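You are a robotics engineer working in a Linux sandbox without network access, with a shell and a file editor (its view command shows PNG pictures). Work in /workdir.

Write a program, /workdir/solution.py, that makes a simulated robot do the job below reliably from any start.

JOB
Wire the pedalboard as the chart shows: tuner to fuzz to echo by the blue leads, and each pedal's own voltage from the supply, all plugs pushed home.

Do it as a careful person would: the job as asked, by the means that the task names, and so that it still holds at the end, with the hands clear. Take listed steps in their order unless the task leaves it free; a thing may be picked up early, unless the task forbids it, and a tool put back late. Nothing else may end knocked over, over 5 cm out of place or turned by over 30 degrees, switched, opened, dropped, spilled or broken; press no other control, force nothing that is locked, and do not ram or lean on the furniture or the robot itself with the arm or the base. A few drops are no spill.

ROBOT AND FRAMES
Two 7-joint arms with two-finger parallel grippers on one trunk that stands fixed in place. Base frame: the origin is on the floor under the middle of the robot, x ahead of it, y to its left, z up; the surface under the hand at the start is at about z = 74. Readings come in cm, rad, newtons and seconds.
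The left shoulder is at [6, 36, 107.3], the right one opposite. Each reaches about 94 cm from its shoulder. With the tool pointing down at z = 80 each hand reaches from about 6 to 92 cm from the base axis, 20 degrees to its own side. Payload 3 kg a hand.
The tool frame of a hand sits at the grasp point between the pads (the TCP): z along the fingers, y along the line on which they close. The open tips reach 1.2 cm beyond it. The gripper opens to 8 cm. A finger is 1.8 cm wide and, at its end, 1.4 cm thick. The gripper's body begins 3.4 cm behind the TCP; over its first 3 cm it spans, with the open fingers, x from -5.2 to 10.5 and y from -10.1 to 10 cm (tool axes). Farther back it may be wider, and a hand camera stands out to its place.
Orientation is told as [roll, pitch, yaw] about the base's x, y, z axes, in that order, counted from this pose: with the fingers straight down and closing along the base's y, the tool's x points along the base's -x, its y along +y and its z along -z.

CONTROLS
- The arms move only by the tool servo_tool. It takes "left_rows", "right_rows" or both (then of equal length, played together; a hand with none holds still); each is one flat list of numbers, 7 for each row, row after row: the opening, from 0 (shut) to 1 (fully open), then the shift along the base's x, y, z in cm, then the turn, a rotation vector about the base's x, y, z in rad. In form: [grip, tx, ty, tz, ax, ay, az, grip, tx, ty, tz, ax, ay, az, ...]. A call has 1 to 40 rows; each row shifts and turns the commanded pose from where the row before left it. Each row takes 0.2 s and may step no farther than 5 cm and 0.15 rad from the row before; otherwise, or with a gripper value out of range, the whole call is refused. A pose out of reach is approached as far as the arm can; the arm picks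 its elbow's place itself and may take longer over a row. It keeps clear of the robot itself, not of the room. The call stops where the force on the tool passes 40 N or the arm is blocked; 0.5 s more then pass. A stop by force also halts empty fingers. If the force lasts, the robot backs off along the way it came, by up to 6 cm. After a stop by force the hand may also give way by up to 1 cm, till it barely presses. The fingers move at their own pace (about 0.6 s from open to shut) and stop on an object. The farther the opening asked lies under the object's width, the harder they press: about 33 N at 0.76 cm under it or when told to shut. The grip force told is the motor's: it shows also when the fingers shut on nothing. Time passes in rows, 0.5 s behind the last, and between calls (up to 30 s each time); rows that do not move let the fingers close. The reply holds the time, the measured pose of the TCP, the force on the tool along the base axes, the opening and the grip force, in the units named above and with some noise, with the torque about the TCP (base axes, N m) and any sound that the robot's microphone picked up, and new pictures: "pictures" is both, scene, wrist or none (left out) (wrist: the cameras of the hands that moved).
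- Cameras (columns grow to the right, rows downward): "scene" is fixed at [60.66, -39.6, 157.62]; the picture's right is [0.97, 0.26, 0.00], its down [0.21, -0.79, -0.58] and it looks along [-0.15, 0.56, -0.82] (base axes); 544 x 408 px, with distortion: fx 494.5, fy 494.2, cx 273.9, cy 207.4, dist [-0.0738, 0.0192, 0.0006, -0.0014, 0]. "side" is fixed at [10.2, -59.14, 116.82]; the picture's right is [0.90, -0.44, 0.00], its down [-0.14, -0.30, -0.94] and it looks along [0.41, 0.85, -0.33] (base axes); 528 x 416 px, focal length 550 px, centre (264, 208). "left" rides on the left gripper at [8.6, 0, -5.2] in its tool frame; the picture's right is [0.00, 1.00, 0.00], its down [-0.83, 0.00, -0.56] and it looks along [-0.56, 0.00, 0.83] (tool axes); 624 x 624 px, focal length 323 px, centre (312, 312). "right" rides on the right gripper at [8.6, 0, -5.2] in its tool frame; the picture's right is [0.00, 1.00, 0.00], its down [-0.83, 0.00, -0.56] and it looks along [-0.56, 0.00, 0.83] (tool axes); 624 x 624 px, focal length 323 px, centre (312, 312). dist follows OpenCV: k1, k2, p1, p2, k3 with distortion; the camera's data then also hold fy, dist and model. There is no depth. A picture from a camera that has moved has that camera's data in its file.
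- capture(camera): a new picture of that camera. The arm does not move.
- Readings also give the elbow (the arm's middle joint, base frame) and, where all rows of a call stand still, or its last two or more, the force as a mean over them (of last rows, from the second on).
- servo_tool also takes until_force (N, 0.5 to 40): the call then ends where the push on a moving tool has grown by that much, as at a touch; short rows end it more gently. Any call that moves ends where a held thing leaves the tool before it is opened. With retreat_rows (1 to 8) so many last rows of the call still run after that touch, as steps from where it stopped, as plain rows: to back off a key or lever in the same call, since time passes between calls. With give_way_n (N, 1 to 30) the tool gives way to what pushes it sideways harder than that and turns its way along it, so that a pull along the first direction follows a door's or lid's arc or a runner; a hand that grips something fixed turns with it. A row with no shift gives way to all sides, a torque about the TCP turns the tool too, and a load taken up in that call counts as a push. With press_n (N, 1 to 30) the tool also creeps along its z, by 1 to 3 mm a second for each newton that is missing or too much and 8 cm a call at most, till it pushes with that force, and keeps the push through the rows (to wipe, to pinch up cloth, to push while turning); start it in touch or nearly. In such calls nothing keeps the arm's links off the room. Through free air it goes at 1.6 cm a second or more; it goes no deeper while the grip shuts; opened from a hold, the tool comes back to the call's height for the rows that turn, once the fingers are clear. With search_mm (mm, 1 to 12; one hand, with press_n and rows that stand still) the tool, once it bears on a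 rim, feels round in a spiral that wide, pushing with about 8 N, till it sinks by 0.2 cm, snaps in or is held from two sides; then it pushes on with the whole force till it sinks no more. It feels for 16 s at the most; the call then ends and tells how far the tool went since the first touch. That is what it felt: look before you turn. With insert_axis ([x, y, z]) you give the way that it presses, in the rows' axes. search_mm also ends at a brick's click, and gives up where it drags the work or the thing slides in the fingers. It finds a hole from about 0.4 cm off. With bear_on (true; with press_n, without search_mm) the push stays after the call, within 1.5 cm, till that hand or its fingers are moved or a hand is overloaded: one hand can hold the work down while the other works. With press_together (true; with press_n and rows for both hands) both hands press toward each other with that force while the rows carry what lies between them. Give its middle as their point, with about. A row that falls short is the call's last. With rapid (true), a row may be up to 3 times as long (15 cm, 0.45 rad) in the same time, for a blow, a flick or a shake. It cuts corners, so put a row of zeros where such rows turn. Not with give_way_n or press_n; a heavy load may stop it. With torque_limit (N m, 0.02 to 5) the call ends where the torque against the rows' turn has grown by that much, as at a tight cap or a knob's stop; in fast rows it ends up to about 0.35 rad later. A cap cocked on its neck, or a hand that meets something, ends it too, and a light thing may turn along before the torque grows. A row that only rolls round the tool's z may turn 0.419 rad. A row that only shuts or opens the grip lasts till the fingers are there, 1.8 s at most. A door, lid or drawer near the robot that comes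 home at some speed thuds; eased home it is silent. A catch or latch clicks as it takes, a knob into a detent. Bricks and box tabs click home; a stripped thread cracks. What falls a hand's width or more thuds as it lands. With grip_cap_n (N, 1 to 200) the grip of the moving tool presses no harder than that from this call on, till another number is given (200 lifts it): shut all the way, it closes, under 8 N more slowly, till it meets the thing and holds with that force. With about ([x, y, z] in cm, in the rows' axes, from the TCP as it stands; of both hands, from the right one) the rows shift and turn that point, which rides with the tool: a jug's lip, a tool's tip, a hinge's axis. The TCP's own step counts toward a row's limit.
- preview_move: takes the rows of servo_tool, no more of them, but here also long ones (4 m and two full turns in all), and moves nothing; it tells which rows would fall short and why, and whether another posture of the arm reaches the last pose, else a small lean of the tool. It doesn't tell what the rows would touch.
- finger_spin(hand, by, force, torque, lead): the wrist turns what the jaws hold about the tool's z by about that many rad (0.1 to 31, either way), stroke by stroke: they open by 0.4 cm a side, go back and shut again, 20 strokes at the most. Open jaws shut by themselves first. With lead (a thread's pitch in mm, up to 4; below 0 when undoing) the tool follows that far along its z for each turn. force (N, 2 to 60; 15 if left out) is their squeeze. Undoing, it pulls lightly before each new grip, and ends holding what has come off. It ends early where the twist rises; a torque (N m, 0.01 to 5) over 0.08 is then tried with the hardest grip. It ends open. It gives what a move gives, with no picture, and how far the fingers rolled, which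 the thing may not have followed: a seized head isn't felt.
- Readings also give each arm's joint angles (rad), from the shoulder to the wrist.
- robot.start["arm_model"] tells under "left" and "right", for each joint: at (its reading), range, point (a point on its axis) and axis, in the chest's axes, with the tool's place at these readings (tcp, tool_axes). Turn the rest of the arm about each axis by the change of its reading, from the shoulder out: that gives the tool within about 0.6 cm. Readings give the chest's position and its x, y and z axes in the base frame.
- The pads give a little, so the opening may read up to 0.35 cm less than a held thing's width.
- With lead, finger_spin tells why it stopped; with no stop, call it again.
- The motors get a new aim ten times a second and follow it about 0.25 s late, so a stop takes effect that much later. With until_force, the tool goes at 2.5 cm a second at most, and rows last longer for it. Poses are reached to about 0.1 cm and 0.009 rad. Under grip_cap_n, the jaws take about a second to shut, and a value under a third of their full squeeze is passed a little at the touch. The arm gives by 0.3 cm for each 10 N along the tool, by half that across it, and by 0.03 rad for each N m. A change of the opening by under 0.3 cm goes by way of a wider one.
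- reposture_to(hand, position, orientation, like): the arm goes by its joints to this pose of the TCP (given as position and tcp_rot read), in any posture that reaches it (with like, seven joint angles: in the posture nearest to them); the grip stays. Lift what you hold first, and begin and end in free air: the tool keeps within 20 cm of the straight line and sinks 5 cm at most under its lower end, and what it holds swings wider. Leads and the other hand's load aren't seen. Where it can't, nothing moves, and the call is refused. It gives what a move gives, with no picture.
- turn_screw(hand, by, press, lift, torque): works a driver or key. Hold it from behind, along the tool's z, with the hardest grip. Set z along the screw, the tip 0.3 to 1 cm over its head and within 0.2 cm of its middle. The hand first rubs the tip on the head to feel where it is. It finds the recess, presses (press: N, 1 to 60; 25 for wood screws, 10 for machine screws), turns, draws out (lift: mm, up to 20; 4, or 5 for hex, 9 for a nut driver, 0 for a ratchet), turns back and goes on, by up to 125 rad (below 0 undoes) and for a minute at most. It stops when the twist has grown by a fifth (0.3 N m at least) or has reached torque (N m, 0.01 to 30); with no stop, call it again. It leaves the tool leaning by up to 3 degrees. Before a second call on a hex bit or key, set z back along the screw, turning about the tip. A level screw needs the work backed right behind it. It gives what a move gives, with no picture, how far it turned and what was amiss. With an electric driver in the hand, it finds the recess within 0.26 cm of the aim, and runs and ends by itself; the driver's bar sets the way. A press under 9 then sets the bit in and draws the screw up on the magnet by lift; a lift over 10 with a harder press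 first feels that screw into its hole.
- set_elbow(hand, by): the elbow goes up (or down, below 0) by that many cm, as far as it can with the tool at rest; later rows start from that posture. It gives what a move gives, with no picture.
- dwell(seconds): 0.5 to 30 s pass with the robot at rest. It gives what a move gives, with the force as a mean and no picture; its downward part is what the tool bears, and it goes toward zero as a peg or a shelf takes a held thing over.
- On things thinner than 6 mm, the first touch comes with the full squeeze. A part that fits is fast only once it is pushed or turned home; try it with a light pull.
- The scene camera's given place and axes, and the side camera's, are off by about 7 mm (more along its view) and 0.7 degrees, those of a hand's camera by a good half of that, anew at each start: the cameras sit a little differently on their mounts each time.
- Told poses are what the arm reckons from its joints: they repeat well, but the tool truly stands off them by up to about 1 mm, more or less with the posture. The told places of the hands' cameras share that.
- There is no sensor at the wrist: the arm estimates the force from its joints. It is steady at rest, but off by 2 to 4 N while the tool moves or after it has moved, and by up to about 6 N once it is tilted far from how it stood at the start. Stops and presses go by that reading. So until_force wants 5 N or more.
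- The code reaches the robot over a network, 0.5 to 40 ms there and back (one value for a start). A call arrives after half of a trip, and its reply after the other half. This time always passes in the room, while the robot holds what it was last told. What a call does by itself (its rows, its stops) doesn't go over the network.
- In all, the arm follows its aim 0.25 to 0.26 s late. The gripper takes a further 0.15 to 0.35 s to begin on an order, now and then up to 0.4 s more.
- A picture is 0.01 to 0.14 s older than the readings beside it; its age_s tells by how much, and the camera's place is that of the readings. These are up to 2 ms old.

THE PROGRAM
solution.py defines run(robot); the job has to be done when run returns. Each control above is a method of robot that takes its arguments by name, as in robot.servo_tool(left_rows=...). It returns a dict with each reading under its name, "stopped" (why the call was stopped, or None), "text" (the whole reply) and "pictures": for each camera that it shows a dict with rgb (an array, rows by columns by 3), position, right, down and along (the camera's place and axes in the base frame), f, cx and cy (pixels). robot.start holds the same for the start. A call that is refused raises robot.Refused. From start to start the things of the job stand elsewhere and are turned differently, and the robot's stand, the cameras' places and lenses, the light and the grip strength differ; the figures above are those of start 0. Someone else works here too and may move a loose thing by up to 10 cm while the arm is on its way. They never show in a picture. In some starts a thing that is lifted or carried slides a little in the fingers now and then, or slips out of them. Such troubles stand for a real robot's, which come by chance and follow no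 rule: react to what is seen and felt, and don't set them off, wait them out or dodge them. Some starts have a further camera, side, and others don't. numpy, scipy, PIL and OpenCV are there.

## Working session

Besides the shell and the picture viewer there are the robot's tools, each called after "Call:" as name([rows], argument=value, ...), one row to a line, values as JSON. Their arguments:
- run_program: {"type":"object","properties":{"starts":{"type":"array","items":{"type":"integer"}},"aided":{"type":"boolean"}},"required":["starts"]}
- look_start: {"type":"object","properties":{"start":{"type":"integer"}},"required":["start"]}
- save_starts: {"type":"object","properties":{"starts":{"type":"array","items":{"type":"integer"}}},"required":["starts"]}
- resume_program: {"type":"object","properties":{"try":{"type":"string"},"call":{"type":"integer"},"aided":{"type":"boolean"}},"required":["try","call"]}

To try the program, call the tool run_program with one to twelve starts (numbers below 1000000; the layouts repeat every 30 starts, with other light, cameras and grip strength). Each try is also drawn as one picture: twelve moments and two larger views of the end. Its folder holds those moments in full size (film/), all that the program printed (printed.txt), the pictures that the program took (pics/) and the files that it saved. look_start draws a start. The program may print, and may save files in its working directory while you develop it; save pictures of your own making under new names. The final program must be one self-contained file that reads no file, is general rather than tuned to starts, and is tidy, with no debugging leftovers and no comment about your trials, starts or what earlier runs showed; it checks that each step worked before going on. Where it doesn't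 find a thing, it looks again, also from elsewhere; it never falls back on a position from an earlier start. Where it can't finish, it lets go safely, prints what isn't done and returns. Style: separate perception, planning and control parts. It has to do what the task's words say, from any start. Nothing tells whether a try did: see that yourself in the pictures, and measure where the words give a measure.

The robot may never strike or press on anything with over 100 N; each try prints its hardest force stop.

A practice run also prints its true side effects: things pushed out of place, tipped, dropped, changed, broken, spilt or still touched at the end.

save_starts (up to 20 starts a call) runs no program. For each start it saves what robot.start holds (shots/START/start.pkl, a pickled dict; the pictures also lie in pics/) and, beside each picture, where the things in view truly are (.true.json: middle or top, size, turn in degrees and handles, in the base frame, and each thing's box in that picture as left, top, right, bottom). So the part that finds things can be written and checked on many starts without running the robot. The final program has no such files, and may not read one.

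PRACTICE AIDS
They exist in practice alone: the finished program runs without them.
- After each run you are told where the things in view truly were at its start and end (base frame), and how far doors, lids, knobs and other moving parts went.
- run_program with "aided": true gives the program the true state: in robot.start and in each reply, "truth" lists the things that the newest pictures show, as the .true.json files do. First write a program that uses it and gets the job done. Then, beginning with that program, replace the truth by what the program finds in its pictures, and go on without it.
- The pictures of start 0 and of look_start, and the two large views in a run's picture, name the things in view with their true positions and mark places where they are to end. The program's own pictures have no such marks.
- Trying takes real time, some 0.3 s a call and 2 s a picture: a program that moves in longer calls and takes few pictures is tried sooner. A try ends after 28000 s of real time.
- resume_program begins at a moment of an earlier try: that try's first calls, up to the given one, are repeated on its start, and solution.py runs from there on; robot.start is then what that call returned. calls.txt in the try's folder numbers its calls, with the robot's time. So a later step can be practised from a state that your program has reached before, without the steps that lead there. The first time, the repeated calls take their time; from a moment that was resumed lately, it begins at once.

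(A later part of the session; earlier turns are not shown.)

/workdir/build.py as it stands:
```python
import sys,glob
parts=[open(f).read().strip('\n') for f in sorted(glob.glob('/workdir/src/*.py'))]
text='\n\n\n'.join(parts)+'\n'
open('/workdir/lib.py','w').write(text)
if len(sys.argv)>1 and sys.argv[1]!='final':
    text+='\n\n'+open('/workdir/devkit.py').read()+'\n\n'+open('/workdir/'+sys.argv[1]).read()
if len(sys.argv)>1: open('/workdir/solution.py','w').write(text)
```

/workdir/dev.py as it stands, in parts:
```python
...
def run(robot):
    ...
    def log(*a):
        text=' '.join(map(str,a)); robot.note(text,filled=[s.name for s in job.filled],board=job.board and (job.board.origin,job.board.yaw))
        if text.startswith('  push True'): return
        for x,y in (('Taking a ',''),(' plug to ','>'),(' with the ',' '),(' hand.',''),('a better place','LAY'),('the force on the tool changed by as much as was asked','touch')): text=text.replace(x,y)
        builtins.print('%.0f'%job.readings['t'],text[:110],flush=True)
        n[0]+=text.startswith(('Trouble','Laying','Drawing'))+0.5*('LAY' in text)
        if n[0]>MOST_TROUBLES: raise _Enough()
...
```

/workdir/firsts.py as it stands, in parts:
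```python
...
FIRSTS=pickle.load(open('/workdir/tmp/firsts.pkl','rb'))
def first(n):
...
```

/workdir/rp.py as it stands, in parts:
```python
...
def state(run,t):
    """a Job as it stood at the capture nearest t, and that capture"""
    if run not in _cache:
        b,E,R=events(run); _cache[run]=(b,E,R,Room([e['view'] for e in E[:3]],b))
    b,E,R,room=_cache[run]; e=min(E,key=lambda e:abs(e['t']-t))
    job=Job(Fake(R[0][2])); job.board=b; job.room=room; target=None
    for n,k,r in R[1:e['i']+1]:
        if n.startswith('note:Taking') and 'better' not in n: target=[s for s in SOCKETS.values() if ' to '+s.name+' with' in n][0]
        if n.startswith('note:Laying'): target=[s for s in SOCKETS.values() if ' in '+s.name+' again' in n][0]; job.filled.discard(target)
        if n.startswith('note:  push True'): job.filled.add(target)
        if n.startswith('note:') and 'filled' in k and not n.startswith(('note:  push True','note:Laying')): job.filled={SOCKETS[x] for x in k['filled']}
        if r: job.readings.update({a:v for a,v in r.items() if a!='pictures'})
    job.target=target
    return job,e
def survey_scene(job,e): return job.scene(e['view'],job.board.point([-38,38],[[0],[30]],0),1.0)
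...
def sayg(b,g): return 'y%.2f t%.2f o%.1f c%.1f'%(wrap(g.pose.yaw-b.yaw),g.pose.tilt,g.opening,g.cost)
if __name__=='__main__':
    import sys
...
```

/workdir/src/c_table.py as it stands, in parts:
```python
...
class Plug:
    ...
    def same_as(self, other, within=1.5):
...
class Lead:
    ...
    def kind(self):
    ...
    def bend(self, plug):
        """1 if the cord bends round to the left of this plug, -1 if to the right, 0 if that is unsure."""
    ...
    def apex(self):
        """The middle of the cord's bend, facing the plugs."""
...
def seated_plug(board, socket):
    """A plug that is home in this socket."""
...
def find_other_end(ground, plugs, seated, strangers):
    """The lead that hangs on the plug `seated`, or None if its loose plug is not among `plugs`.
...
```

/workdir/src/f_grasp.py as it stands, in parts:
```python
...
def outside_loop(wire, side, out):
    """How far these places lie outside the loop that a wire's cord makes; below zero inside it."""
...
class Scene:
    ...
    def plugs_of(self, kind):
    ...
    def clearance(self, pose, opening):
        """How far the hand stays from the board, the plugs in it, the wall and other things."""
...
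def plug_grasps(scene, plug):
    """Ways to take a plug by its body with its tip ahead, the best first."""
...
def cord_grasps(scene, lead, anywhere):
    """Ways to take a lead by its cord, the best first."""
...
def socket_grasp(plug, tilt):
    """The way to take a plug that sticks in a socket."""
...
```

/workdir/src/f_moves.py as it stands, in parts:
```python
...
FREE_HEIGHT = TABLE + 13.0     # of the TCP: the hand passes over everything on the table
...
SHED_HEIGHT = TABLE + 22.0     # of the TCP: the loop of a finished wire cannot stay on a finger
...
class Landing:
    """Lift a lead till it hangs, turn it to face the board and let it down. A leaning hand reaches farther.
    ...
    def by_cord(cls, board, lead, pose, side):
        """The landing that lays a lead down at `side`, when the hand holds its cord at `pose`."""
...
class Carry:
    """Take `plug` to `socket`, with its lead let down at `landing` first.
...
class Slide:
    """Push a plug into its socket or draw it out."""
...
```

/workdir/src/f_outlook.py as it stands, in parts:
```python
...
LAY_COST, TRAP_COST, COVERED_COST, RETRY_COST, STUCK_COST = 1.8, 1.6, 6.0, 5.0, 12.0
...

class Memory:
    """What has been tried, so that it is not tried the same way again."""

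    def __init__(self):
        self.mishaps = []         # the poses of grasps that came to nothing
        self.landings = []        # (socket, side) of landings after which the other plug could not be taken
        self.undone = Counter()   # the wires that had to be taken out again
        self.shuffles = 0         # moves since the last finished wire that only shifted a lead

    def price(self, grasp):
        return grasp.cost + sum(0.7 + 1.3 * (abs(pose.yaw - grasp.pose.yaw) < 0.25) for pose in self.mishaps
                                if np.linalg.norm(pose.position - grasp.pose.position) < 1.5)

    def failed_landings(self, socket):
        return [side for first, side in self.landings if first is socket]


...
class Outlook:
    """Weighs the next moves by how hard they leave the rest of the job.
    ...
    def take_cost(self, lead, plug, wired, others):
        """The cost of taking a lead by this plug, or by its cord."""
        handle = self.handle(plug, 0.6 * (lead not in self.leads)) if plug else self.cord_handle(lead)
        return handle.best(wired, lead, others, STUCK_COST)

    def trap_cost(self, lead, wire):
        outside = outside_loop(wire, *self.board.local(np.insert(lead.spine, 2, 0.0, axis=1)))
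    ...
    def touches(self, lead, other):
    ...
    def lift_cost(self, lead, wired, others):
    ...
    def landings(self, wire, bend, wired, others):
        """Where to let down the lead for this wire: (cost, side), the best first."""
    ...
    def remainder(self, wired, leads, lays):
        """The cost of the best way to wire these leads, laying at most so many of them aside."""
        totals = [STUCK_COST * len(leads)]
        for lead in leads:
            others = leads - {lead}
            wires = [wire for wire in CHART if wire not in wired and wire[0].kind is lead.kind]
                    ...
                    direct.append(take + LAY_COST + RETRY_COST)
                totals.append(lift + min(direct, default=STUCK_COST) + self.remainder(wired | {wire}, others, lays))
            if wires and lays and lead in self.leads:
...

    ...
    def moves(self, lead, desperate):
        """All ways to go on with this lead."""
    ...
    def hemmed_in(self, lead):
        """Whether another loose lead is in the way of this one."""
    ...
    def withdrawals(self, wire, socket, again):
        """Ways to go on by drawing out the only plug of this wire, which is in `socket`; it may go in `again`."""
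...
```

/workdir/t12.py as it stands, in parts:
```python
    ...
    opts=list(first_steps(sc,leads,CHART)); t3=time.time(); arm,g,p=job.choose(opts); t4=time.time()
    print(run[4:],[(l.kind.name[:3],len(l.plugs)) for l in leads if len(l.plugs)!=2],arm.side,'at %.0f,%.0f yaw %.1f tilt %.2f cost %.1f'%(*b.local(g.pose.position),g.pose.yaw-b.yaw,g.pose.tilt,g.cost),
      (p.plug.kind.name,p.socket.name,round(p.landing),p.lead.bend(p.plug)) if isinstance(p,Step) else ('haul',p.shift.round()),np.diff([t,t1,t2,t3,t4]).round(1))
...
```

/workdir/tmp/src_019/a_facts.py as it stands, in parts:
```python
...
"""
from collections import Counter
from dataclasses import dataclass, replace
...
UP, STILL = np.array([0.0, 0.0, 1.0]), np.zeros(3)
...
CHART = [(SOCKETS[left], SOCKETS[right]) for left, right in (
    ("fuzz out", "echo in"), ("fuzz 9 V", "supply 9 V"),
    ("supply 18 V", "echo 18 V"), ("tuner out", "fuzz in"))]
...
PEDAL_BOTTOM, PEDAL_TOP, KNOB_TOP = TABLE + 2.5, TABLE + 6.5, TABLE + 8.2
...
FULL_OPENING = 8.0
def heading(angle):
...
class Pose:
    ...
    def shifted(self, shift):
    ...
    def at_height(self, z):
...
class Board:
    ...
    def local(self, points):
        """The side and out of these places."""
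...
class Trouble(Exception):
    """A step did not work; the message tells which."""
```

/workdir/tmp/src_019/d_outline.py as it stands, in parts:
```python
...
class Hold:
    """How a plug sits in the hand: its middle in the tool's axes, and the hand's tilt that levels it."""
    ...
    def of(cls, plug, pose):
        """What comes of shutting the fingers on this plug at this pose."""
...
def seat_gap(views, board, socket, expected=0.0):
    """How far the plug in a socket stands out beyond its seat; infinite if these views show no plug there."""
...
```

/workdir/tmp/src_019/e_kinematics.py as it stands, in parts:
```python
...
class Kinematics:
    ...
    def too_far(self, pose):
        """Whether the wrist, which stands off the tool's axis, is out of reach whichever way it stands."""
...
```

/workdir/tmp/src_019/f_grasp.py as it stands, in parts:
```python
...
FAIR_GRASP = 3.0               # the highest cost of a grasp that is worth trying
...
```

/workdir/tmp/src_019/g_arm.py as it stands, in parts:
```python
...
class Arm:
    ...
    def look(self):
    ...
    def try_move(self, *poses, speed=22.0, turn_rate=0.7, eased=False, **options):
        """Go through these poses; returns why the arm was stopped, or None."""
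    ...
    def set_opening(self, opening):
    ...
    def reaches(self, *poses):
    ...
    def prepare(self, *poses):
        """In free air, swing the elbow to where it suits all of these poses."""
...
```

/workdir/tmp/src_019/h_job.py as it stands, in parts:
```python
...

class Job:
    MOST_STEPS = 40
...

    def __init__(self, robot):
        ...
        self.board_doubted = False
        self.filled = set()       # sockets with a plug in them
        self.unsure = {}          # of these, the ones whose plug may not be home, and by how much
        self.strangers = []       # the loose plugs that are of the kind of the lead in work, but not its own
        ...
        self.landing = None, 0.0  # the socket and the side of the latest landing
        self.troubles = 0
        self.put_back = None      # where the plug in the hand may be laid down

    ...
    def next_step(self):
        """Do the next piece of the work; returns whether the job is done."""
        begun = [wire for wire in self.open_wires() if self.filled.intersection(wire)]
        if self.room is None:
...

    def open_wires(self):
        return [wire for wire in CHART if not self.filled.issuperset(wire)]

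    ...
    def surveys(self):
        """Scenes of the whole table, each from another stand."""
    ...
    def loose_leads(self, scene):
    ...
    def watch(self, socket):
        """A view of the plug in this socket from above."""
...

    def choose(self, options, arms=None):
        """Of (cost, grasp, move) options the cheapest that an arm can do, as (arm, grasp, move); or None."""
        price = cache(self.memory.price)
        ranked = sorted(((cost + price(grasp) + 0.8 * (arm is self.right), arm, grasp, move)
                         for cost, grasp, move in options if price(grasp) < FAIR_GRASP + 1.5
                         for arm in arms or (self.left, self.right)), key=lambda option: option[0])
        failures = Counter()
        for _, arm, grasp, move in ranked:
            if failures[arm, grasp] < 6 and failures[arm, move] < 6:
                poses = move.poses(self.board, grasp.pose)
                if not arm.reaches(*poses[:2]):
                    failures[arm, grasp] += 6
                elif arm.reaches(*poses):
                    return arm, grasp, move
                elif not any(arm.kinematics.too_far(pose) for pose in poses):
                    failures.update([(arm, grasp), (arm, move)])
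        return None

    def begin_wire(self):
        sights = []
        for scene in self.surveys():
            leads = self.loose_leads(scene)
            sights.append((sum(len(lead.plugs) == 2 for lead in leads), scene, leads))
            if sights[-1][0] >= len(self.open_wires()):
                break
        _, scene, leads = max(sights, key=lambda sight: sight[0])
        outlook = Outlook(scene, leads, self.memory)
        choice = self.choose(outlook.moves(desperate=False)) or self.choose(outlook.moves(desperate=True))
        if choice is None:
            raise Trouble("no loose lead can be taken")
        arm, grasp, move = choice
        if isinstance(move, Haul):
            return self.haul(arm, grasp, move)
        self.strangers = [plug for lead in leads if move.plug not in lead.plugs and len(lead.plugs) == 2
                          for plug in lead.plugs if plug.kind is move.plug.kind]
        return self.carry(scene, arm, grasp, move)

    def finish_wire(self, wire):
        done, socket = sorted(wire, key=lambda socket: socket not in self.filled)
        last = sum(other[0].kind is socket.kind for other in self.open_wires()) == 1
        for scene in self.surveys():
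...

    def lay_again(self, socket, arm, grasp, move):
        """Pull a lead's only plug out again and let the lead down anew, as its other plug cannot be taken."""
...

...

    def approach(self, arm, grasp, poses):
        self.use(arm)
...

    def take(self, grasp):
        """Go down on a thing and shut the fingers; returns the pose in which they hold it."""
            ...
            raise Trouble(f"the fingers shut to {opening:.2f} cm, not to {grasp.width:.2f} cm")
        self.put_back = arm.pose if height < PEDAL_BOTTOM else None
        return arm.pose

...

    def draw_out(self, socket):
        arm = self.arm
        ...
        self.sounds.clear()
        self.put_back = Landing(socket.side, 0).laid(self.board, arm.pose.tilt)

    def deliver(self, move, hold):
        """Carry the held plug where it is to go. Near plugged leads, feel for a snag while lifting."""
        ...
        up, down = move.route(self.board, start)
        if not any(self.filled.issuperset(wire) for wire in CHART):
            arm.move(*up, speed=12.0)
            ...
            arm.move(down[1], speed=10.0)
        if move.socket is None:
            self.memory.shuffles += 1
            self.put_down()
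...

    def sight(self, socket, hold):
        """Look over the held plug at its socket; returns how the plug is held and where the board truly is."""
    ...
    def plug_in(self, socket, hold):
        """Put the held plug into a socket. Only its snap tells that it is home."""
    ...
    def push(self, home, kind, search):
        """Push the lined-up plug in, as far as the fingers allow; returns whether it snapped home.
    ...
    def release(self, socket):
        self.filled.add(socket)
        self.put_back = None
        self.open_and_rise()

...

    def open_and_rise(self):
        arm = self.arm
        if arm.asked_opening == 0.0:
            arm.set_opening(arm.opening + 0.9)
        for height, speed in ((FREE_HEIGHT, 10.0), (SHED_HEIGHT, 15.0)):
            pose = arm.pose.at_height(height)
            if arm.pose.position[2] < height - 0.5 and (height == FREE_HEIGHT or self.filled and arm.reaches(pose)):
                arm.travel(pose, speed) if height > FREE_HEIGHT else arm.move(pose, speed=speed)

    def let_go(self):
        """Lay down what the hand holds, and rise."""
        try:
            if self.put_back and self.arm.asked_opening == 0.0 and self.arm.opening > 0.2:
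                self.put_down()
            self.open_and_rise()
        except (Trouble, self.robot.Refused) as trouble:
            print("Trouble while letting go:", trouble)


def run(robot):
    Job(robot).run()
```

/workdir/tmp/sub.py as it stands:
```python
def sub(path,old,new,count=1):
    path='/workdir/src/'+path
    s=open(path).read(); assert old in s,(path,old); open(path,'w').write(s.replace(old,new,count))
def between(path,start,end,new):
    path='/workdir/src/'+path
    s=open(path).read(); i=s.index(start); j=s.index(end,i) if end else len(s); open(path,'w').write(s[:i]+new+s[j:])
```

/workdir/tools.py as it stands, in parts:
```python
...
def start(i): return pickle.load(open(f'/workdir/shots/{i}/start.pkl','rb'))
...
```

```bash
cd /workdir && PYTHONPATH=tmp python - <<'E'
from sub import *
sub('h_job.py','''        self.filled = set()       # sockets with a plug in them
''','''        self.filled = []          # sockets with a plug in them, the latest last
''')
sub('h_job.py','''        self.troubles = 0
''','''        self.undoing = None       # the wire that is being taken out again
        self.troubles = 0
''')
sub('h_job.py','if self.filled.intersection(wire)]','if set(wire) & set(self.filled)]')
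sub('h_job.py','if not self.filled.issuperset(wire)]','if not set(wire) <= set(self.filled)]')
between('h_job.py','    def choose(','    def lay_again','''    def choose(self, options, arms=None):
        """Of (cost, grasp, move) options the cheapest that an arm can do, as a Choice; or None."""
        price = cache(self.memory.price)
        ranked = sorted((Choice(cost + price(grasp) + 0.8 * (arm is self.right), arm, grasp, move)
                         for cost, grasp, move in options if price(grasp) < FAIR_GRASP + 1.5
                         for arm in arms or (self.left, self.right)), key=lambda choice: choice.cost)
        failures = Counter()
        for choice in ranked:
            _, arm, grasp, move = choice
            if failures[arm, grasp] < 6 and failures[arm, move] < 6:
                poses = move.poses(self.board, grasp.pose)
                if not arm.reaches(*poses[:2]):
                    failures[arm, grasp] += 6
                elif arm.reaches(*poses):
                    return choice
                elif not any(arm.kinematics.too_far(pose) for pose in poses):
                    failures.update([(arm, grasp), (arm, move)])
        return None

    def best_sight(self):
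        """The survey that shows most of the loose leads, and these leads."""
        sights = []
        for scene in self.surveys():
            leads = self.loose_leads(scene)
            sights.append((sum(len(lead.plugs) == 2 for lead in leads), scene, leads))
            if sights[-1][0] >= len(self.open_wires()):
                break
        return max(sights, key=lambda sight: sight[0])[1:]

    def decide(self, scene, leads):
        """The lead to go on with and how, or None for how if a wire has to make way for it.

        A lead that cannot be taken well is dealt with first, as every further wire makes that harder.
        """
        outlook = Outlook(scene, leads, self.memory)
        choices = {lead: self.choose(outlook.moves(lead, desperate=False)) for lead in leads}
        stuck = [lead for lead in leads if not choices[lead] and len(lead.plugs) == 2 and not outlook.hemmed_in(lead)]
        if stuck or not any(choices.values()):
            for lead in stuck or leads:
                if choice := self.choose(outlook.moves(lead, desperate=True)):
                    return lead, choice
            if scene.wires and leads and sum(self.memory.undone.values()) < 4:
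                return (stuck or leads)[0], None
        if not any(choices.values()):
            raise Trouble("no loose lead can be taken")
        return min(((lead, choice) for lead, choice in choices.items() if choice), key=lambda pair: pair[1].cost)

    def begin_wire(self):
        scene, leads = self.best_sight()
        lead, choice = self.decide(scene, leads)
        if choice is None:
            return self.unwire(wire_over(lead, scene, self.filled))
        self.strangers = [plug for other in leads if other is not lead and len(other.plugs) == 2
                          for plug in other.plugs if plug.kind is lead.kind]
        return self.carry(scene, choice) if choice.move.plug else self.carry_by_cord(lead, choice)

    def finish_wire(self, wire):
        done, socket = sorted(wire, key=lambda socket: socket not in self.filled)
        last = sum(other[0].kind is socket.kind for other in self.open_wires()) == 1
        for scene in self.surveys():
            if wire is self.undoing:
                break
            lead = find_other_end(scene.ground, scene.plugs_of(socket.kind), seated_plug(self.board, done),
                                  None if last else self.strangers)
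            if lead:
                move = Carry(lead.plugs[0], socket)
                if choice := self.choose((0.0, grasp, move) for grasp in plug_grasps(scene, move.plug)):
                    return self.carry(scene, choice)
                break
        self.memory.landings.append(self.landing)
        leads = [other for other in self.loose_leads(scene) if len(other.plugs) == 2]
        again = wire is not self.undoing and len(self.memory.failed_landings(done)) < 2
        outlook = Outlook(replace(scene, filled=scene.filled - {done}), leads, self.memory)
        choice = self.choose(outlook.withdrawals(wire, done, again))
        if choice is None:
            raise Trouble(f"the other plug of the lead in {done.name} cannot be taken")
        return self.lay_again(done, choice)

    # ---- Handling ----

    def carry(self, scene, choice):
        """Look at a plug from close by, take it, and put it into its socket or lay it down elsewhere."""
        _, arm, grasp, move = choice
        goal = move.socket.name if move.socket else "a better place"
        print(f"Taking a {move.plug.kind.name} plug to {goal} with the {arm.side} hand.")
        poses = move.poses(self.board, grasp.pose)
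        overhead = (poses[0].shifted(ahead * heading(grasp.pose.yaw)) for ahead in (5.0, 2.5, 0.0))
        overhead = next((pose for pose in overhead
                         if scene.clearance(pose, grasp.opening) > 0 and arm.reaches(pose, *poses)), poses[0])
        self.approach(arm, grasp, (overhead, *poses))

        scene = self.scene(arm.look(), move.plug.middle, 9.0, least=0.5)
        plug = next((plug for plug in scene.plugs if plug.same_as(move.plug)), None)
        move = replace(move, plug=plug)
        choice = plug and self.choose(((0.7 * abs(other.pose.yaw - grasp.pose.yaw), other, move)
                                       for other in plug_grasps(scene, plug)), [arm])
        self.memory.mishaps.append((choice.grasp if choice else grasp).pose)
        if not choice:
            raise Trouble("there is no room for the fingers" if plug else "the plug is not where it was seen")
        arm.prepare(*move.poses(self.board, choice.grasp.pose))
        self.deliver(move, Hold.of(plug, self.take(choice.grasp)))
        self.memory.mishaps.pop()

    def carry_by_cord(self, lead, choice):
        _, arm, grasp, move = choice
        print(f"Taking a {lead.kind.name} cord to a better place with the {arm.side} hand.")
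        self.approach(arm, grasp, move.poses(self.board, grasp.pose))
        self.memory.mishaps.append(grasp.pose)
        self.take(grasp)
        self.deliver(move, None)
        self.memory.mishaps.pop()

    def take_plugged(self, plug, shift):
        """Take a plug that sticks in a socket, with a hand that can then shift it; returns the hand's pose."""
        slide = Slide(shift)
        choice = self.choose((0.0, socket_grasp(plug, tilt), slide) for tilt in (0.0, 0.2))
        if choice is None:
            raise Trouble("a plug in its socket is out of reach")
        self.approach(choice.arm, choice.grasp, slide.poses(self.board, choice.grasp.pose))
        return self.take(choice.grasp)

    def unwire(self, wire):
        """Draw out one plug of a finished wire; the lead is then laid aside by the other."""
        socket = max(wire, key=self.filled.index)
        print(f"Unplugging {socket.name} to make way for another lead.")
        self.memory.undone[wire] += 1
        self.take_plugged(seated_plug(self.board, socket), -6.0 * heading(self.board.yaw))
        self.draw_out(socket)
        self.undoing, self.put_back = wire, None
        self.open_and_rise()

''')
between('h_job.py','    def lay_again','    def approach','''    def lay_again(self, socket, choice):
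        """Pull a lead's only plug out again and let the lead down anew."""
        _, arm, grasp, move = choice
        print(f"Laying the lead in {socket.name} again with the {arm.side} hand.")
        self.approach(arm, grasp, move.poses(self.board, grasp.pose))
        hold = Hold.of(move.plug, self.take(grasp))
        self.draw_out(socket)
        self.undoing = None
        self.deliver(move, hold)

    def reseat(self, socket, gap):
        """Push home a plug that stands out of its socket by about `gap`; if it does not snap, put it in anew."""
        gap = seat_gap([self.watch(socket)], self.board, socket, gap)
        if gap == np.inf:
            self.filled.remove(socket)
            raise Trouble(f"the plug has come out of {socket.name}")
        print(f"Pushing the plug in {socket.name} home.")
        plug, shift = seated_plug(self.board, socket), gap * heading(self.board.yaw)
        plug = replace(plug, middle=plug.middle - shift)
        pose = self.take_plugged(plug, shift)
        if self.push(pose.shifted(shift), plug.kind, search=False):
            return self.release(socket)
        self.draw_out(socket)
        return self.plug_in(socket, Hold.of(plug, pose))

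''')
between('h_job.py','        self.put_back = arm.pose if height','    def draw_out','''        pose = arm.pose
        self.put_back = pose if height < PEDAL_BOTTOM else None
        if grasp.retreat:
            arm.try_move(pose.shifted(0.2 * UP - grasp.retreat * heading(pose.yaw)), speed=2.5, until_force=8.0)
        return pose

''')
sub('h_job.py','Landing(socket.side, 0).laid','Landing(socket.side).laid')
between('h_job.py','        if not any(self.filled.issuperset(wire)','        if move.socket is None:\n            self.memory.shuffles','''        if len(self.open_wires()) == len(CHART):
            arm.move(*up, speed=12.0)
        elif arm.try_move(*up, speed=2.5, until_force=8.0):
            raise Trouble("the lead is caught or has slipped out")
        if move.landing is None:
            arm.move(*down, speed=12.0)
        else:
            self.put_back = move.landing.laid(self.board, start.tilt)
            self.landing = move.socket, move.landing.side
            arm.move(down[0], speed=14.0, turn_rate=0.6, eased=True)
            arm.move(*down[1:], speed=10.0)
''')
sub('h_job.py','        self.filled.add(socket)\n','        if socket not in self.filled:\n            self.filled.append(socket)\n')
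between('h_job.py','    def open_and_rise','    def let_go','''    def open_and_rise(self):
        """Let go and rise. If a plugged cord hangs on a finger, go down again and turn out of it."""
        arm = self.arm
        if arm.asked_opening == 0.0:
            arm.set_opening(arm.opening + 0.9)
        low = arm.pose.at_height(FREE_HEIGHT)
        if arm.pose.position[2] < FREE_HEIGHT - 0.5:
            arm.move(low, speed=10.0)
        high = low.at_height(SHED_HEIGHT)
        if not self.filled or arm.pose.position[2] > SHED_HEIGHT - 0.5 or not arm.reaches(high):
            return
        arm.asked_opening = FULL_OPENING
        arm.prepare(high)
        for turn in (0.8, -0.8, 1.4, -1.4):
            if not arm.try_move(arm.pose.at_height(SHED_HEIGHT), speed=2.5, until_force=7.0):
                return
            print("A cord hangs on a finger.")
            self.board_doubted = True
            arm.try_move(low, replace(low, yaw=low.yaw + turn).shifted(3.0 * heading(self.board.yaw)), speed=8.0)
        raise Trouble("a cord does not come off the fingers")

''')
sub('h_job.py','''class Job:''','''Choice = namedtuple("Choice", "cost arm grasp move")


class Job:''')
sub('a_facts.py','from collections import Counter','from collections import Counter, namedtuple')
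sub('f_outlook.py','''class Memory:''','''def wire_over(lead, scene, filled):
    """The uppermost of the finished wires that lie nearest a lead's plugs; `filled` tells the order."""
    side, out = scene.board.local(np.array([plug.middle for plug in lead.plugs]))
    left, right = min(scene.wires, key=lambda wire: outside_loop(wire, side, out).min())
    crossing = [wire for wire in scene.wires if wire[0].side > right.side and wire[1].side < left.side]
    return max(crossing, key=lambda wire: filled.index(wire[0]))


class Memory:''')
E
sed -i 's/job.filled.discard(target)/job.filled=[s for s in job.filled if s is not target]/; s/job.filled.add(target)/job.filled+=[target]*(target not in job.filled)/; s/job.filled={SOCKETS\[x\] for x in k\[.filled.\]}/job.filled=[SOCKETS[x] for x in k["filled"]]/' rp.py
cat > t13.py <<'E'
from firsts import *
from rp import say,sayg,state,survey_scene
import time
from multiprocessing import Pool
def tell(b,g,p):
    at='%.0f,%.0f '%b.local(g.pose.position)+'c%.1f'%g.cost
    return '%s %s>%s land %.0f%s'%(p.plug.kind.name if p.plug else 'CORD%.1f'%g.width,at,p.socket.name if p.socket else 'LAY',p.landing.side,' lean' if p.landing.lean else '')
def seq(o,b,wired,leads,lays,shown=None):
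    txt=[]
    while leads:
        opts=[]
        for lead in leads:
            others=leads-{lead}; wires=[w for w in CHART if w not in wired and w[0].kind is lead.kind]; lift=o.lift_cost(lead,wired,others)
            takes={p:o.take_cost(lead,p,wired,others) for p in lead.plugs+((None,) if lead in o.leads else ())}
            for plug,spot in takes.items():
                at='(%.0f,%.0f)'%b.local(plug.middle) if plug else '(U%.0f,%.0f)'%b.local(lead.apex.position)
                for w in wires:
                    rest=o.remainder(wired|{w},others,lays)
                    if plug and lead.bend(plug):
                        for la,side in o.landings(w,lead.bend(plug),wired,others)[:1]:
                            opts.append((lift+spot+la+rest,'%s%+d%s[%.1f %.1f %.1f]'%('BCDA'[CHART.index(w)],lead.bend(plug),at,spot,lift,la),wired|{w},others,lays))
                    if lead in o.leads: opts.append((lift+spot+LAY_COST+RETRY_COST+rest,'%s??%s[%.1f %.1f]'%('BCDA'[CHART.index(w)],at,spot,lift),wired|{w},others,lays))
                if wires and lays and lead in o.leads:
                    for laid,side in o.slots.items():
                        if laid.kind is lead.kind and not any(o.touches(laid,x) for x in others) and not any(o.trap_cost(laid,w) for w in wired):
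                            opts.append((lift+spot+LAY_COST+o.remainder(wired,others|{laid},lays-1),'lay%s>%.0f[%.1f %.1f]'%(at,side,spot,lift),wired,others|{laid},lays-1))
        if not opts: break
        _,t,wired,leads,lays=min(opts,key=lambda x:x[0]); txt.append(t)
    return ' '.join(txt)
def plan(job,sc,leads):
    b=job.board; t=time.time()
    try: lead,c=job.decide(sc,leads)
    except Trouble as e: return 'TROUBLE %s'%e
    t2=time.time(); o=Outlook(sc,leads,job.memory); sides=sorted(set(o.slots.values()))
    out='%s L%.0f R%.0f %s %.0fs | '%(''.join(l.kind.name[2]+str(len(l.plugs))+'?'*(l.turning==0) for l in leads),sides[-1],sides[0],c and '%s %.1f %s'%(c.arm.side[0],c.cost,tell(b,c.grasp,c.move)),t2-t)
    if not c: return out+'UNWIRE '+wire_over(lead,sc,job.filled)[0].name
    others=o.leads-{lead}
    if c.move.socket: return out+seq(o,b,sc.wires|{w for w in CHART if c.move.socket in w},others,2)
    side=c.move.landing.side-c.move.landing.aside
    return out+seq(o,b,sc.wires,others|{min((l for l in o.slots if l.kind is lead.kind),key=lambda l:abs(o.slots[l]-side))},1)
def one(a):
    if ':' in a:
        run,t=a.split(':'); job,e=state(run,float(t)); sc=survey_scene(job,e); return a+' '+plan(job,sc,job.loose_leads(sc))
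    job=first(int(a)); return a+' '+plan(job,*job.best_sight())
if __name__=='__main__':
    with Pool(2) as p:
        for line in p.imap(one,sys.argv[1:] or [str(n) for n in sorted(FIRSTS)]): print(line,flush=True)
E
python build.py && time python t13.py
```

```text
multiprocessing.pool.RemoteTraceback: 
"""
Traceback (most recent call last):
  File "/workdir/t13.py", line 44, in one
    job=first(int(a)); return a+' '+plan(job,*job.best_sight())
                                    ~~~~^^^^^^^^^^^^^^^^^^^^^^^
  File "/workdir/t13.py", line 35, in plan
    out='%s L%.0f R%.0f %s %.0fs | '%(''.join(l.kind.name[2]+str(len(l.plugs))+'?'*(l.turning==0) for l in leads),sides[-1],sides[0],c and '%s %.1f %s'%(c.arm.side[0],c.cost,tell(b,c.grasp,c.move)),t2-t)
                                      ~~~~~~~^^^^^^^^^^^^^^^^^^^^^^^^^^^^^^^^^^^^^^^^^^^^^^^^^^^^^^^^^^^^^^^^^^^^
  File "/workdir/t13.py", line 35, in <genexpr>
    out='%s L%.0f R%.0f %s %.0fs | '%(''.join(l.kind.name[2]+str(len(l.plugs))+'?'*(l.turning==0) for l in leads),sides[-1],sides[0],c and '%s %.1f %s'%(c.arm.side[0],c.cost,tell(b,c.grasp,c.move)),t2-t)
                                                                               ~~~^^~~~~~~~~~~~~~
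TypeError: can't multiply sequence by non-int of type 'numpy.bool'
"""

The above exception was the direct cause of the following exception:

Traceback (most recent call last):
  File "/workdir/t13.py", line 47, in <module>
    for line in p.imap(one,sys.argv[1:] or [str(n) for n in sorted(FIRSTS)]): print(line,flush=True)
                ~~~~~~^^^^^^^^^^^^^^^^^^^^^^^^^^^^^^^^^^^^^^^^^^^^^^^^^^^^^^
TypeError: can't multiply sequence by non-int of type 'numpy.bool'

real	0m7.326s
user	0m13.138s
sys	0m0.420s
```

```bash
cd /workdir && sed -i "s/'?'\*(l.turning==0)/'?'*int(l.turning==0)/" t13.py && time python t13.py
```

```text
0 u2u2a2a2 L20 R-24 l 5.8 CORD0.6 -8,12 c0.5>LAY land 17 6s | C-1(8,12)[0.0 0.0 0.7] B-1(19,9)[0.0 1.0 0.8] A+1(13,17)[0.0 3.2 0.5] D-1(-14,12)[0.0 0.3 0.5]
1 u2u2a2a2 L20 R-27 l 9.8 CORD0.6 3,6 c1.7>LAY land 14 lean 5s | B-1(15,9)[0.2 2.0 0.4] C-1(9,10)[1.4 1.6 1.4] D-1(-23,6)[1.3 0.0 0.5] A+1(16,18)[0.0 0.3 0.1]
2 u2u2a2a2 L24 R-22 l 4.8 blue -16,9 c0.3>echo in land -5 5s | D-1(-13,16)[0.0 2.2 1.2] C+1(25,8)[0.1 0.0 0.5] A+1(23,18)[0.0 0.0 0.1]
3 u2u2?a2a2 L21 R-26 l 7.3 CORD0.6 -8,18 c0.2>LAY land 22 5s | lay(-20,20)>-21[0.0 1.8] C-1(5,12)[0.0 0.0 0.5] B-1(13,20)[0.0 0.3 0.3] D-1(-18,9)[0.0 0.0 0.5] A+1(18,9)[0.0 0.0 0.1]
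4 u2u2a2a2 L20 R-27 l 8.0 CORD0.4 -6,14 c0.5>LAY land 13 5s | C-1(-18,13)[0.0 0.0 0.5] B-1(-28,3)[0.6 0.0 0.3] D-1(15,9)[0.4 1.0 0.5] A+1(19,11)[0.0 0.4 0.1]
5 u2u2a2a2 L23 R-22 l 9.2 black 22,10 c0.5>LAY land -18 5s | A+1(17,15)[1.6 0.0 1.3] lay(U5,6)>23[0.1 0.0] C-1(-9,12)[0.0 0.0 0.5] B-1(26,9)[0.4 0.0 0.3] D-1(-16,9)[0.0 0.0 0.5]
6 u2u2a2a2 L25 R-20 l 5.3 blue -14,12 c0.0>echo in land -5 5s | lay(20,16)>18[0.0 0.0] C+1(-11,20)[0.0 1.0 0.5] D-1(26,5)[0.2 0.0 1.5] A+1(15,9)[0.0 0.0 0.1]
7 u2u2a2a2 L22 R-24 l 5.9 CORD0.4 -0,8 c0.7>LAY land 20 10s | B+1(13,18)[0.0 0.0 0.1] C+1(16,9)[0.0 0.0 0.5] A+1(-25,11)[0.2 1.6 0.5] D-1(-23,19)[0.0 0.0 0.5]
8 u2u2a2a2 L16 R-29 l 6.1 CORD0.6 1,8 c0.5>LAY land -30 11s | lay(-20,14)>-18[0.0 0.0] C-1(4,14)[0.0 0.0 0.5] B-1(-26,9)[0.1 0.0 0.3] D-1(-16,9)[0.1 0.0 0.5] A+1(14,16)[0.0 0.0 0.5]
9 u2u2a2a2 L30 R-16 l 10.5 blue -8,12 c0.1>echo in land -8 7s | D+1(-9,19)[0.1 3.4 2.1] C+1(14,5)[1.8 1.6 0.5] A+1(23,12)[0.0 0.0 0.1]
11 u2u2a2a2 L22 R-24 l 7.8 CORD0.6 -3,6 c0.7>LAY land -17 6s | lay(20,15)>19[0.0 0.0] C-1(10,8)[1.0 0.0 0.5] B-1(-13,9)[0.0 1.0 0.3] D-1(-24,13)[0.0 0.0 0.5] A+1(16,9)[0.0 0.0 0.1]
14 u2u2a2a2 L20 R-26 l 17.4 CORD0.4 -4,7 c0.7>LAY land 16 5s | C+1(-26,13)[0.0 0.0 0.5] B-1(6,23)[0.0 0.3 0.4] D-1(20,9)[0.0 0.0 1.7] A+1(-14,9)[12.0 4.9 0.1]
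15 u2u2a2a2 L24 R-21 l 6.8 CORD0.4 10,25 c0.8>LAY land -19 5s | B+1(-16,11)[0.4 6.0 0.1] C-1(20,9)[0.7 0.0 1.4] D-1(-15,9)[0.3 0.0 1.2] A+1(23,19)[0.0 0.0 0.1]
16 u2u2a2a1? L26 R-19 l 12.0 CORD0.6 -0,7 c0.1>LAY land -15 5s | A-1(12,19)[0.0 0.0 1.8] lay(-4,19)>2[0.0 2.2] C-1(5,9)[0.0 0.0 0.5] B-1(-13,9)[0.0 0.0 0.3] D-1(29,10)[0.0 1.6 1.8]
19 u2u2a2a2 L27 R-20 l 11.7 CORD0.6 -2,11 c0.2>LAY land 28 6s | lay(U2,6)>-15[0.1 0.0] C-1(-4,14)[0.0 0.0 0.5] B-1(-12,9)[0.0 0.0 0.3] A+1(24,9)[0.0 0.0 0.5] D-1(24,7)[0.2 2.3 2.2]
20 u2u2a2a2 L22 R-25 l 7.3 blue -11,9 c1.6>echo in land -5 6s | C-1(18,9)[1.7 1.6 1.4] D-1(-25,16)[0.0 0.4 0.5] A+1(21,13)[0.0 0.0 0.1]
21 u2u2a2a2? L18 R-29 l 7.6 blue -25,7 c0.7>echo in land -10 7s | D-1(-25,11)[0.1 0.0 0.9] lay(11,11)>-21[1.0 0.1] C+1(-24,9)[0.1 0.0 0.5] A+1(18,14)[0.0 1.6 0.5]
23 u2u2a2a2 L20 R-27 l 8.0 blue -16,10 c0.5>LAY land -17 6s | B-1(9,18)[0.8 0.0 0.1] C+1(17,10)[0.6 0.0 0.5] A+1(-18,9)[0.0 0.0 0.5] D-1(-28,3)[0.8 1.5 0.5]
25 u2u2a2a2 L21 R-24 l 8.4 CORD0.6 1,5 c1.3>LAY land -25 5s | lay(16,13)>21[0.0 0.0] A-1(5,19)[0.0 0.3 1.3] C-1(-17,16)[0.0 0.0 0.5] B-1(-22,9)[0.2 0.0 0.3] D-1(24,9)[0.4 0.0 0.5]
26 u2u2a2a2 L27 R-19 l 11.4 CORD0.6 1,8 c0.3>LAY land -14 6s | lay(24,15)>24[0.0 0.0] C-1(-8,16)[0.7 1.8 0.5] B-1(-12,9)[0.0 0.0 0.3] D-1(16,10)[0.2 1.8 2.1] A+1(21,9)[0.0 0.0 0.1]
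29 u2u2a2a2 L22 R-25 l 9.0 blue -18,13 c0.1>LAY land -18 6s | lay(U0,8)>18[0.1 0.0] B+1(11,12)[0.0 0.0 0.1] C+1(16,9)[0.0 0.0 0.5] A+1(-19,9)[0.0 1.0 0.5] D-1(-25,18)[0.0 0.6 0.5]
real	1m29.364s
user	2m50.640s
sys	0m0.561s
```

```bash
cd /workdir && PYTHONPATH=tmp python - <<'E'
from sub import *
sub('f_outlook.py','others, STUCK_COST)\n\n    def trap','others, STUCK_COST + 4.0 * len(wired))\n\n    def trap')
sub('f_outlook.py','totals = [STUCK_COST * len(leads)]','totals = [3 * STUCK_COST * len(leads)]')
sub('f_outlook.py','min(direct, default=STUCK_COST)','min(direct, default=2 * STUCK_COST)')
E
python build.py && python - <<'E' 2>&1 | head -40
import cProfile,pstats
from t13 import *
job=first(7); sc,leads=job.best_sight()
cProfile.run('job.decide(sc,leads)','/tmp/p.out')
pstats.Stats('/tmp/p.out').strip_dirs().sort_stats('cumtime').print_stats(24)
E
```

```text
Wed Dec 23 19:24:33 2026    /tmp/p.out

         14522523 function calls (13668197 primitive calls) in 14.946 seconds

   Ordered by: cumulative time
   List reduced from 295 to 24 due to restriction <24>

   ncalls  tottime  percall  cumtime  percall filename:lineno(function)
        1    0.000    0.000   14.996   14.996 {built-in method builtins.exec}
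        1    0.000    0.000   14.995   14.995 <string>:1(<module>)
        1    0.002    0.002   14.995   14.995 lib.py:1682(decide)
        4    0.001    0.000   14.976    3.744 lib.py:1653(choose)
160371/80644    0.076    0.000    8.223    0.000 {built-in method builtins.sorted}
    10156    0.011    0.000    8.186    0.001 lib.py:1656(<genexpr>)
     5080    0.002    0.000    8.169    0.002 lib.py:1369(moves)
  4164/68    0.298    0.000    7.211    0.106 lib.py:1306(remainder)
      125    0.000    0.000    6.755    0.054 lib.py:1462(reaches)
      125    0.001    0.000    6.754    0.054 lib.py:1459(posture_for)
      125    0.007    0.000    6.752    0.054 lib.py:812(posture_for)
     1101    0.080    0.000    5.147    0.005 lib.py:792(follows)
     8632    0.518    0.000    5.089    0.001 lib.py:778(settle)
     2191    0.001    0.000    4.875    0.002 lib.py:1352(plug_lays)
       11    0.001    0.000    4.850    0.441 lib.py:1346(places)
    86236    0.783    0.000    4.307    0.000 lib.py:1222(best)
     8206    0.454    0.000    4.030    0.000 lib.py:1292(landings)
    26880    1.923    0.000    3.700    0.000 lib.py:767(forward)
262828/258648    0.486    0.000    2.986    0.000 {built-in method builtins.sum}
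     1591    0.001    0.000    2.448    0.002 lib.py:1337(beginnings)
    22648    0.034    0.000    2.109    0.000 lib.py:1263(take_cost)
   276854    0.152    0.000    2.097    0.000 lib.py:1224(<genexpr>)
     4252    0.039    0.000    1.984    0.000 lib.py:1217(by_lead)
     5404    1.093    0.000    1.784    0.000 lib.py:550(gap)
```

```bash
cd /workdir && cat > tmp/reach.py <<'E'
import sys; sys.path.insert(0,'/workdir')
from t13 import *
for n in map(int,sys.argv[1:]):
    job=first(n); b=job.board; sc,leads=job.best_sight(); print(n,b.origin,b.yaw); o=Outlook(sc,leads,job.memory); K=job.left.kinematics
    for lead in leads:
        gs=cord_grasps(sc,lead,False)[:4]
        for g in gs:
            txt=''
            for side in (-24,-16,0,14,22):
                L=Landing.by_cord(b,lead,g.pose,side); P=Carry(None,None,L).poses(b,g.pose)
                k=next((k for k in range(1,len(P)+1) if not job.left.reaches(*P[:k])),'ok')
                txt+=' %d:%s'%(side,k)
            print('  ',lead.kind.name,'at %.0f,%.0f'%b.local(g.pose.position),'yaw %.1f turn %.1f out %.0f c%.1f'%(g.pose.yaw,L.turn,L.out,g.cost),txt)
E
python tmp/reach.py 7 0; python - <<'E'
from firsts import *
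job=first(0); print(job.left.kinematics.limits)
E
```

```text
7 [71.1  13.72 77.93] 0.003854006235952969
   blue at -4,11 yaw 0.4 turn -1.6 out 28 c0.2  -24:ok -16:ok 0:ok 14:ok 22:ok
   blue at -3,10 yaw 0.8 turn -1.3 out 28 c0.2  -24:ok -16:ok 0:ok 14:ok 22:ok
   blue at -4,11 yaw 0.8 turn -1.3 out 28 c0.3  -24:ok -16:ok 0:ok 14:ok 22:ok
   blue at -4,11 yaw -2.4 turn 1.9 out 28 c0.3  -24:6 -16:6 0:6 14:7 22:ok
   blue at -7,15 yaw 0.1 turn 1.3 out 28 c0.1  -24:ok -16:ok 0:ok 14:ok 22:ok
   blue at -7,15 yaw 0.4 turn 1.6 out 28 c0.3  -24:6 -16:ok 0:ok 14:ok 22:ok
   blue at -7,15 yaw -2.7 turn -1.5 out 28 c0.3  -24:ok -16:ok 0:ok 14:ok 22:ok
   blue at -7,16 yaw 0.4 turn 1.6 out 28 c0.3  -24:ok -16:ok 0:ok 14:ok 22:ok
   black at -0,8 yaw 0.2 turn -1.5 out 26 c0.7  -24:ok -16:ok 0:ok 14:ok 22:ok
   black at -0,8 yaw -0.1 turn -1.8 out 26 c1.1  -24:ok -16:ok 0:ok 14:ok 22:ok
   black at 0,7 yaw 0.3 turn -1.3 out 26 c1.2  -24:ok -16:ok 0:ok 14:ok 22:ok
   black at 0,7 yaw -0.0 turn -1.7 out 26 c1.3  -24:ok -16:ok 0:ok 14:ok 22:ok
   black at -6,24 yaw 0.3 turn 1.7 out 26 c0.8  -24:6 -16:6 0:6 14:ok 22:ok
   black at -6,24 yaw -2.8 turn -1.4 out 26 c0.8  -24:ok -16:ok 0:ok 14:ok 22:ok
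   black at -6,24 yaw -0.1 turn 1.3 out 26 c0.8  -24:ok -16:ok 0:ok 14:ok 22:ok
   black at -9,26 yaw 1.3 turn 2.7 out 24 c1.2  -24:6 -16:6 0:6 14:6 22:6
0 [58.42 13.75 77.93] -0.14854477610327654
   blue at -8,12 yaw -1.9 turn -0.4 out 26 c0.5  -24:ok -16:ok 0:ok 14:9 22:ok
   blue at -8,12 yaw 1.2 turn 2.7 out 26 c0.5  -24:6 -16:6 0:6 14:6 22:6
   blue at -8,12 yaw -2.3 turn -0.8 out 26 c0.7  -24:ok -16:ok 0:ok 14:9 22:ok
   blue at -8,12 yaw 0.9 turn 2.4 out 26 c0.7  -24:6 -16:6 0:6 14:6 22:8
   blue at -5,14 yaw -0.2 turn -2.0 out 28 c0.5  -24:ok -16:ok 0:ok 14:8 22:9
   blue at -5,14 yaw 2.6 turn 0.8 out 28 c0.5  -24:1 -16:1 0:1 14:1 22:1
   blue at -5,14 yaw -0.5 turn -2.3 out 28 c0.5  -24:ok -16:ok 0:ok 14:8 22:9
   blue at -4,11 yaw -2.2 turn 2.3 out 27 c0.6  -24:6 -16:6 0:ok 14:ok 22:ok
   black at -8,5 yaw -0.0 turn -1.8 out 26 c1.7  -24:ok -16:ok 0:ok 14:6 22:6
   black at -5,9 yaw -0.9 turn -2.6 out 23 c3.6  -24:ok -16:ok 0:ok 14:ok 22:ok
   black at -8,6 yaw -0.2 turn -1.9 out 26 c4.2  -24:ok -16:ok 0:ok 14:ok 22:ok
   black at -8,6 yaw 0.2 turn -1.5 out 26 c4.2  -24:ok -16:ok 0:ok 14:ok 22:ok
   black at -3,20 yaw -0.7 turn 0.5 out 25 c1.5  -24:ok -16:ok 0:ok 14:ok 22:ok
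   black at -3,20 yaw 2.4 turn -2.6 out 25 c1.5  -24:1 -16:1 0:1 14:1 22:1
   black at -3,20 yaw -1.1 turn 0.2 out 25 c1.6  -24:ok -16:ok 0:ok 14:ok 22:ok
   black at -3,20 yaw 2.1 turn -3.0 out 25 c1.6  -24:ok -16:ok 0:ok 14:ok 22:ok
[[-2.86234  2.86234]
 [-1.72788  1.72788]
 [-2.86234  2.86234]
 [ 0.10472  3.03687]
 [-2.86234  2.86234]
 [-0.57596  3.12414]
 [-3.64774  2.07694]]
```

```bash
cd /workdir && sed -i "s/('Trouble','Laying','Drawing')/('Trouble','Laying','Unplug')/" dev.py && python build.py dev.py && python -m pyflakes solution.py 2>/dev/null | head
```

```text
(no output)
```

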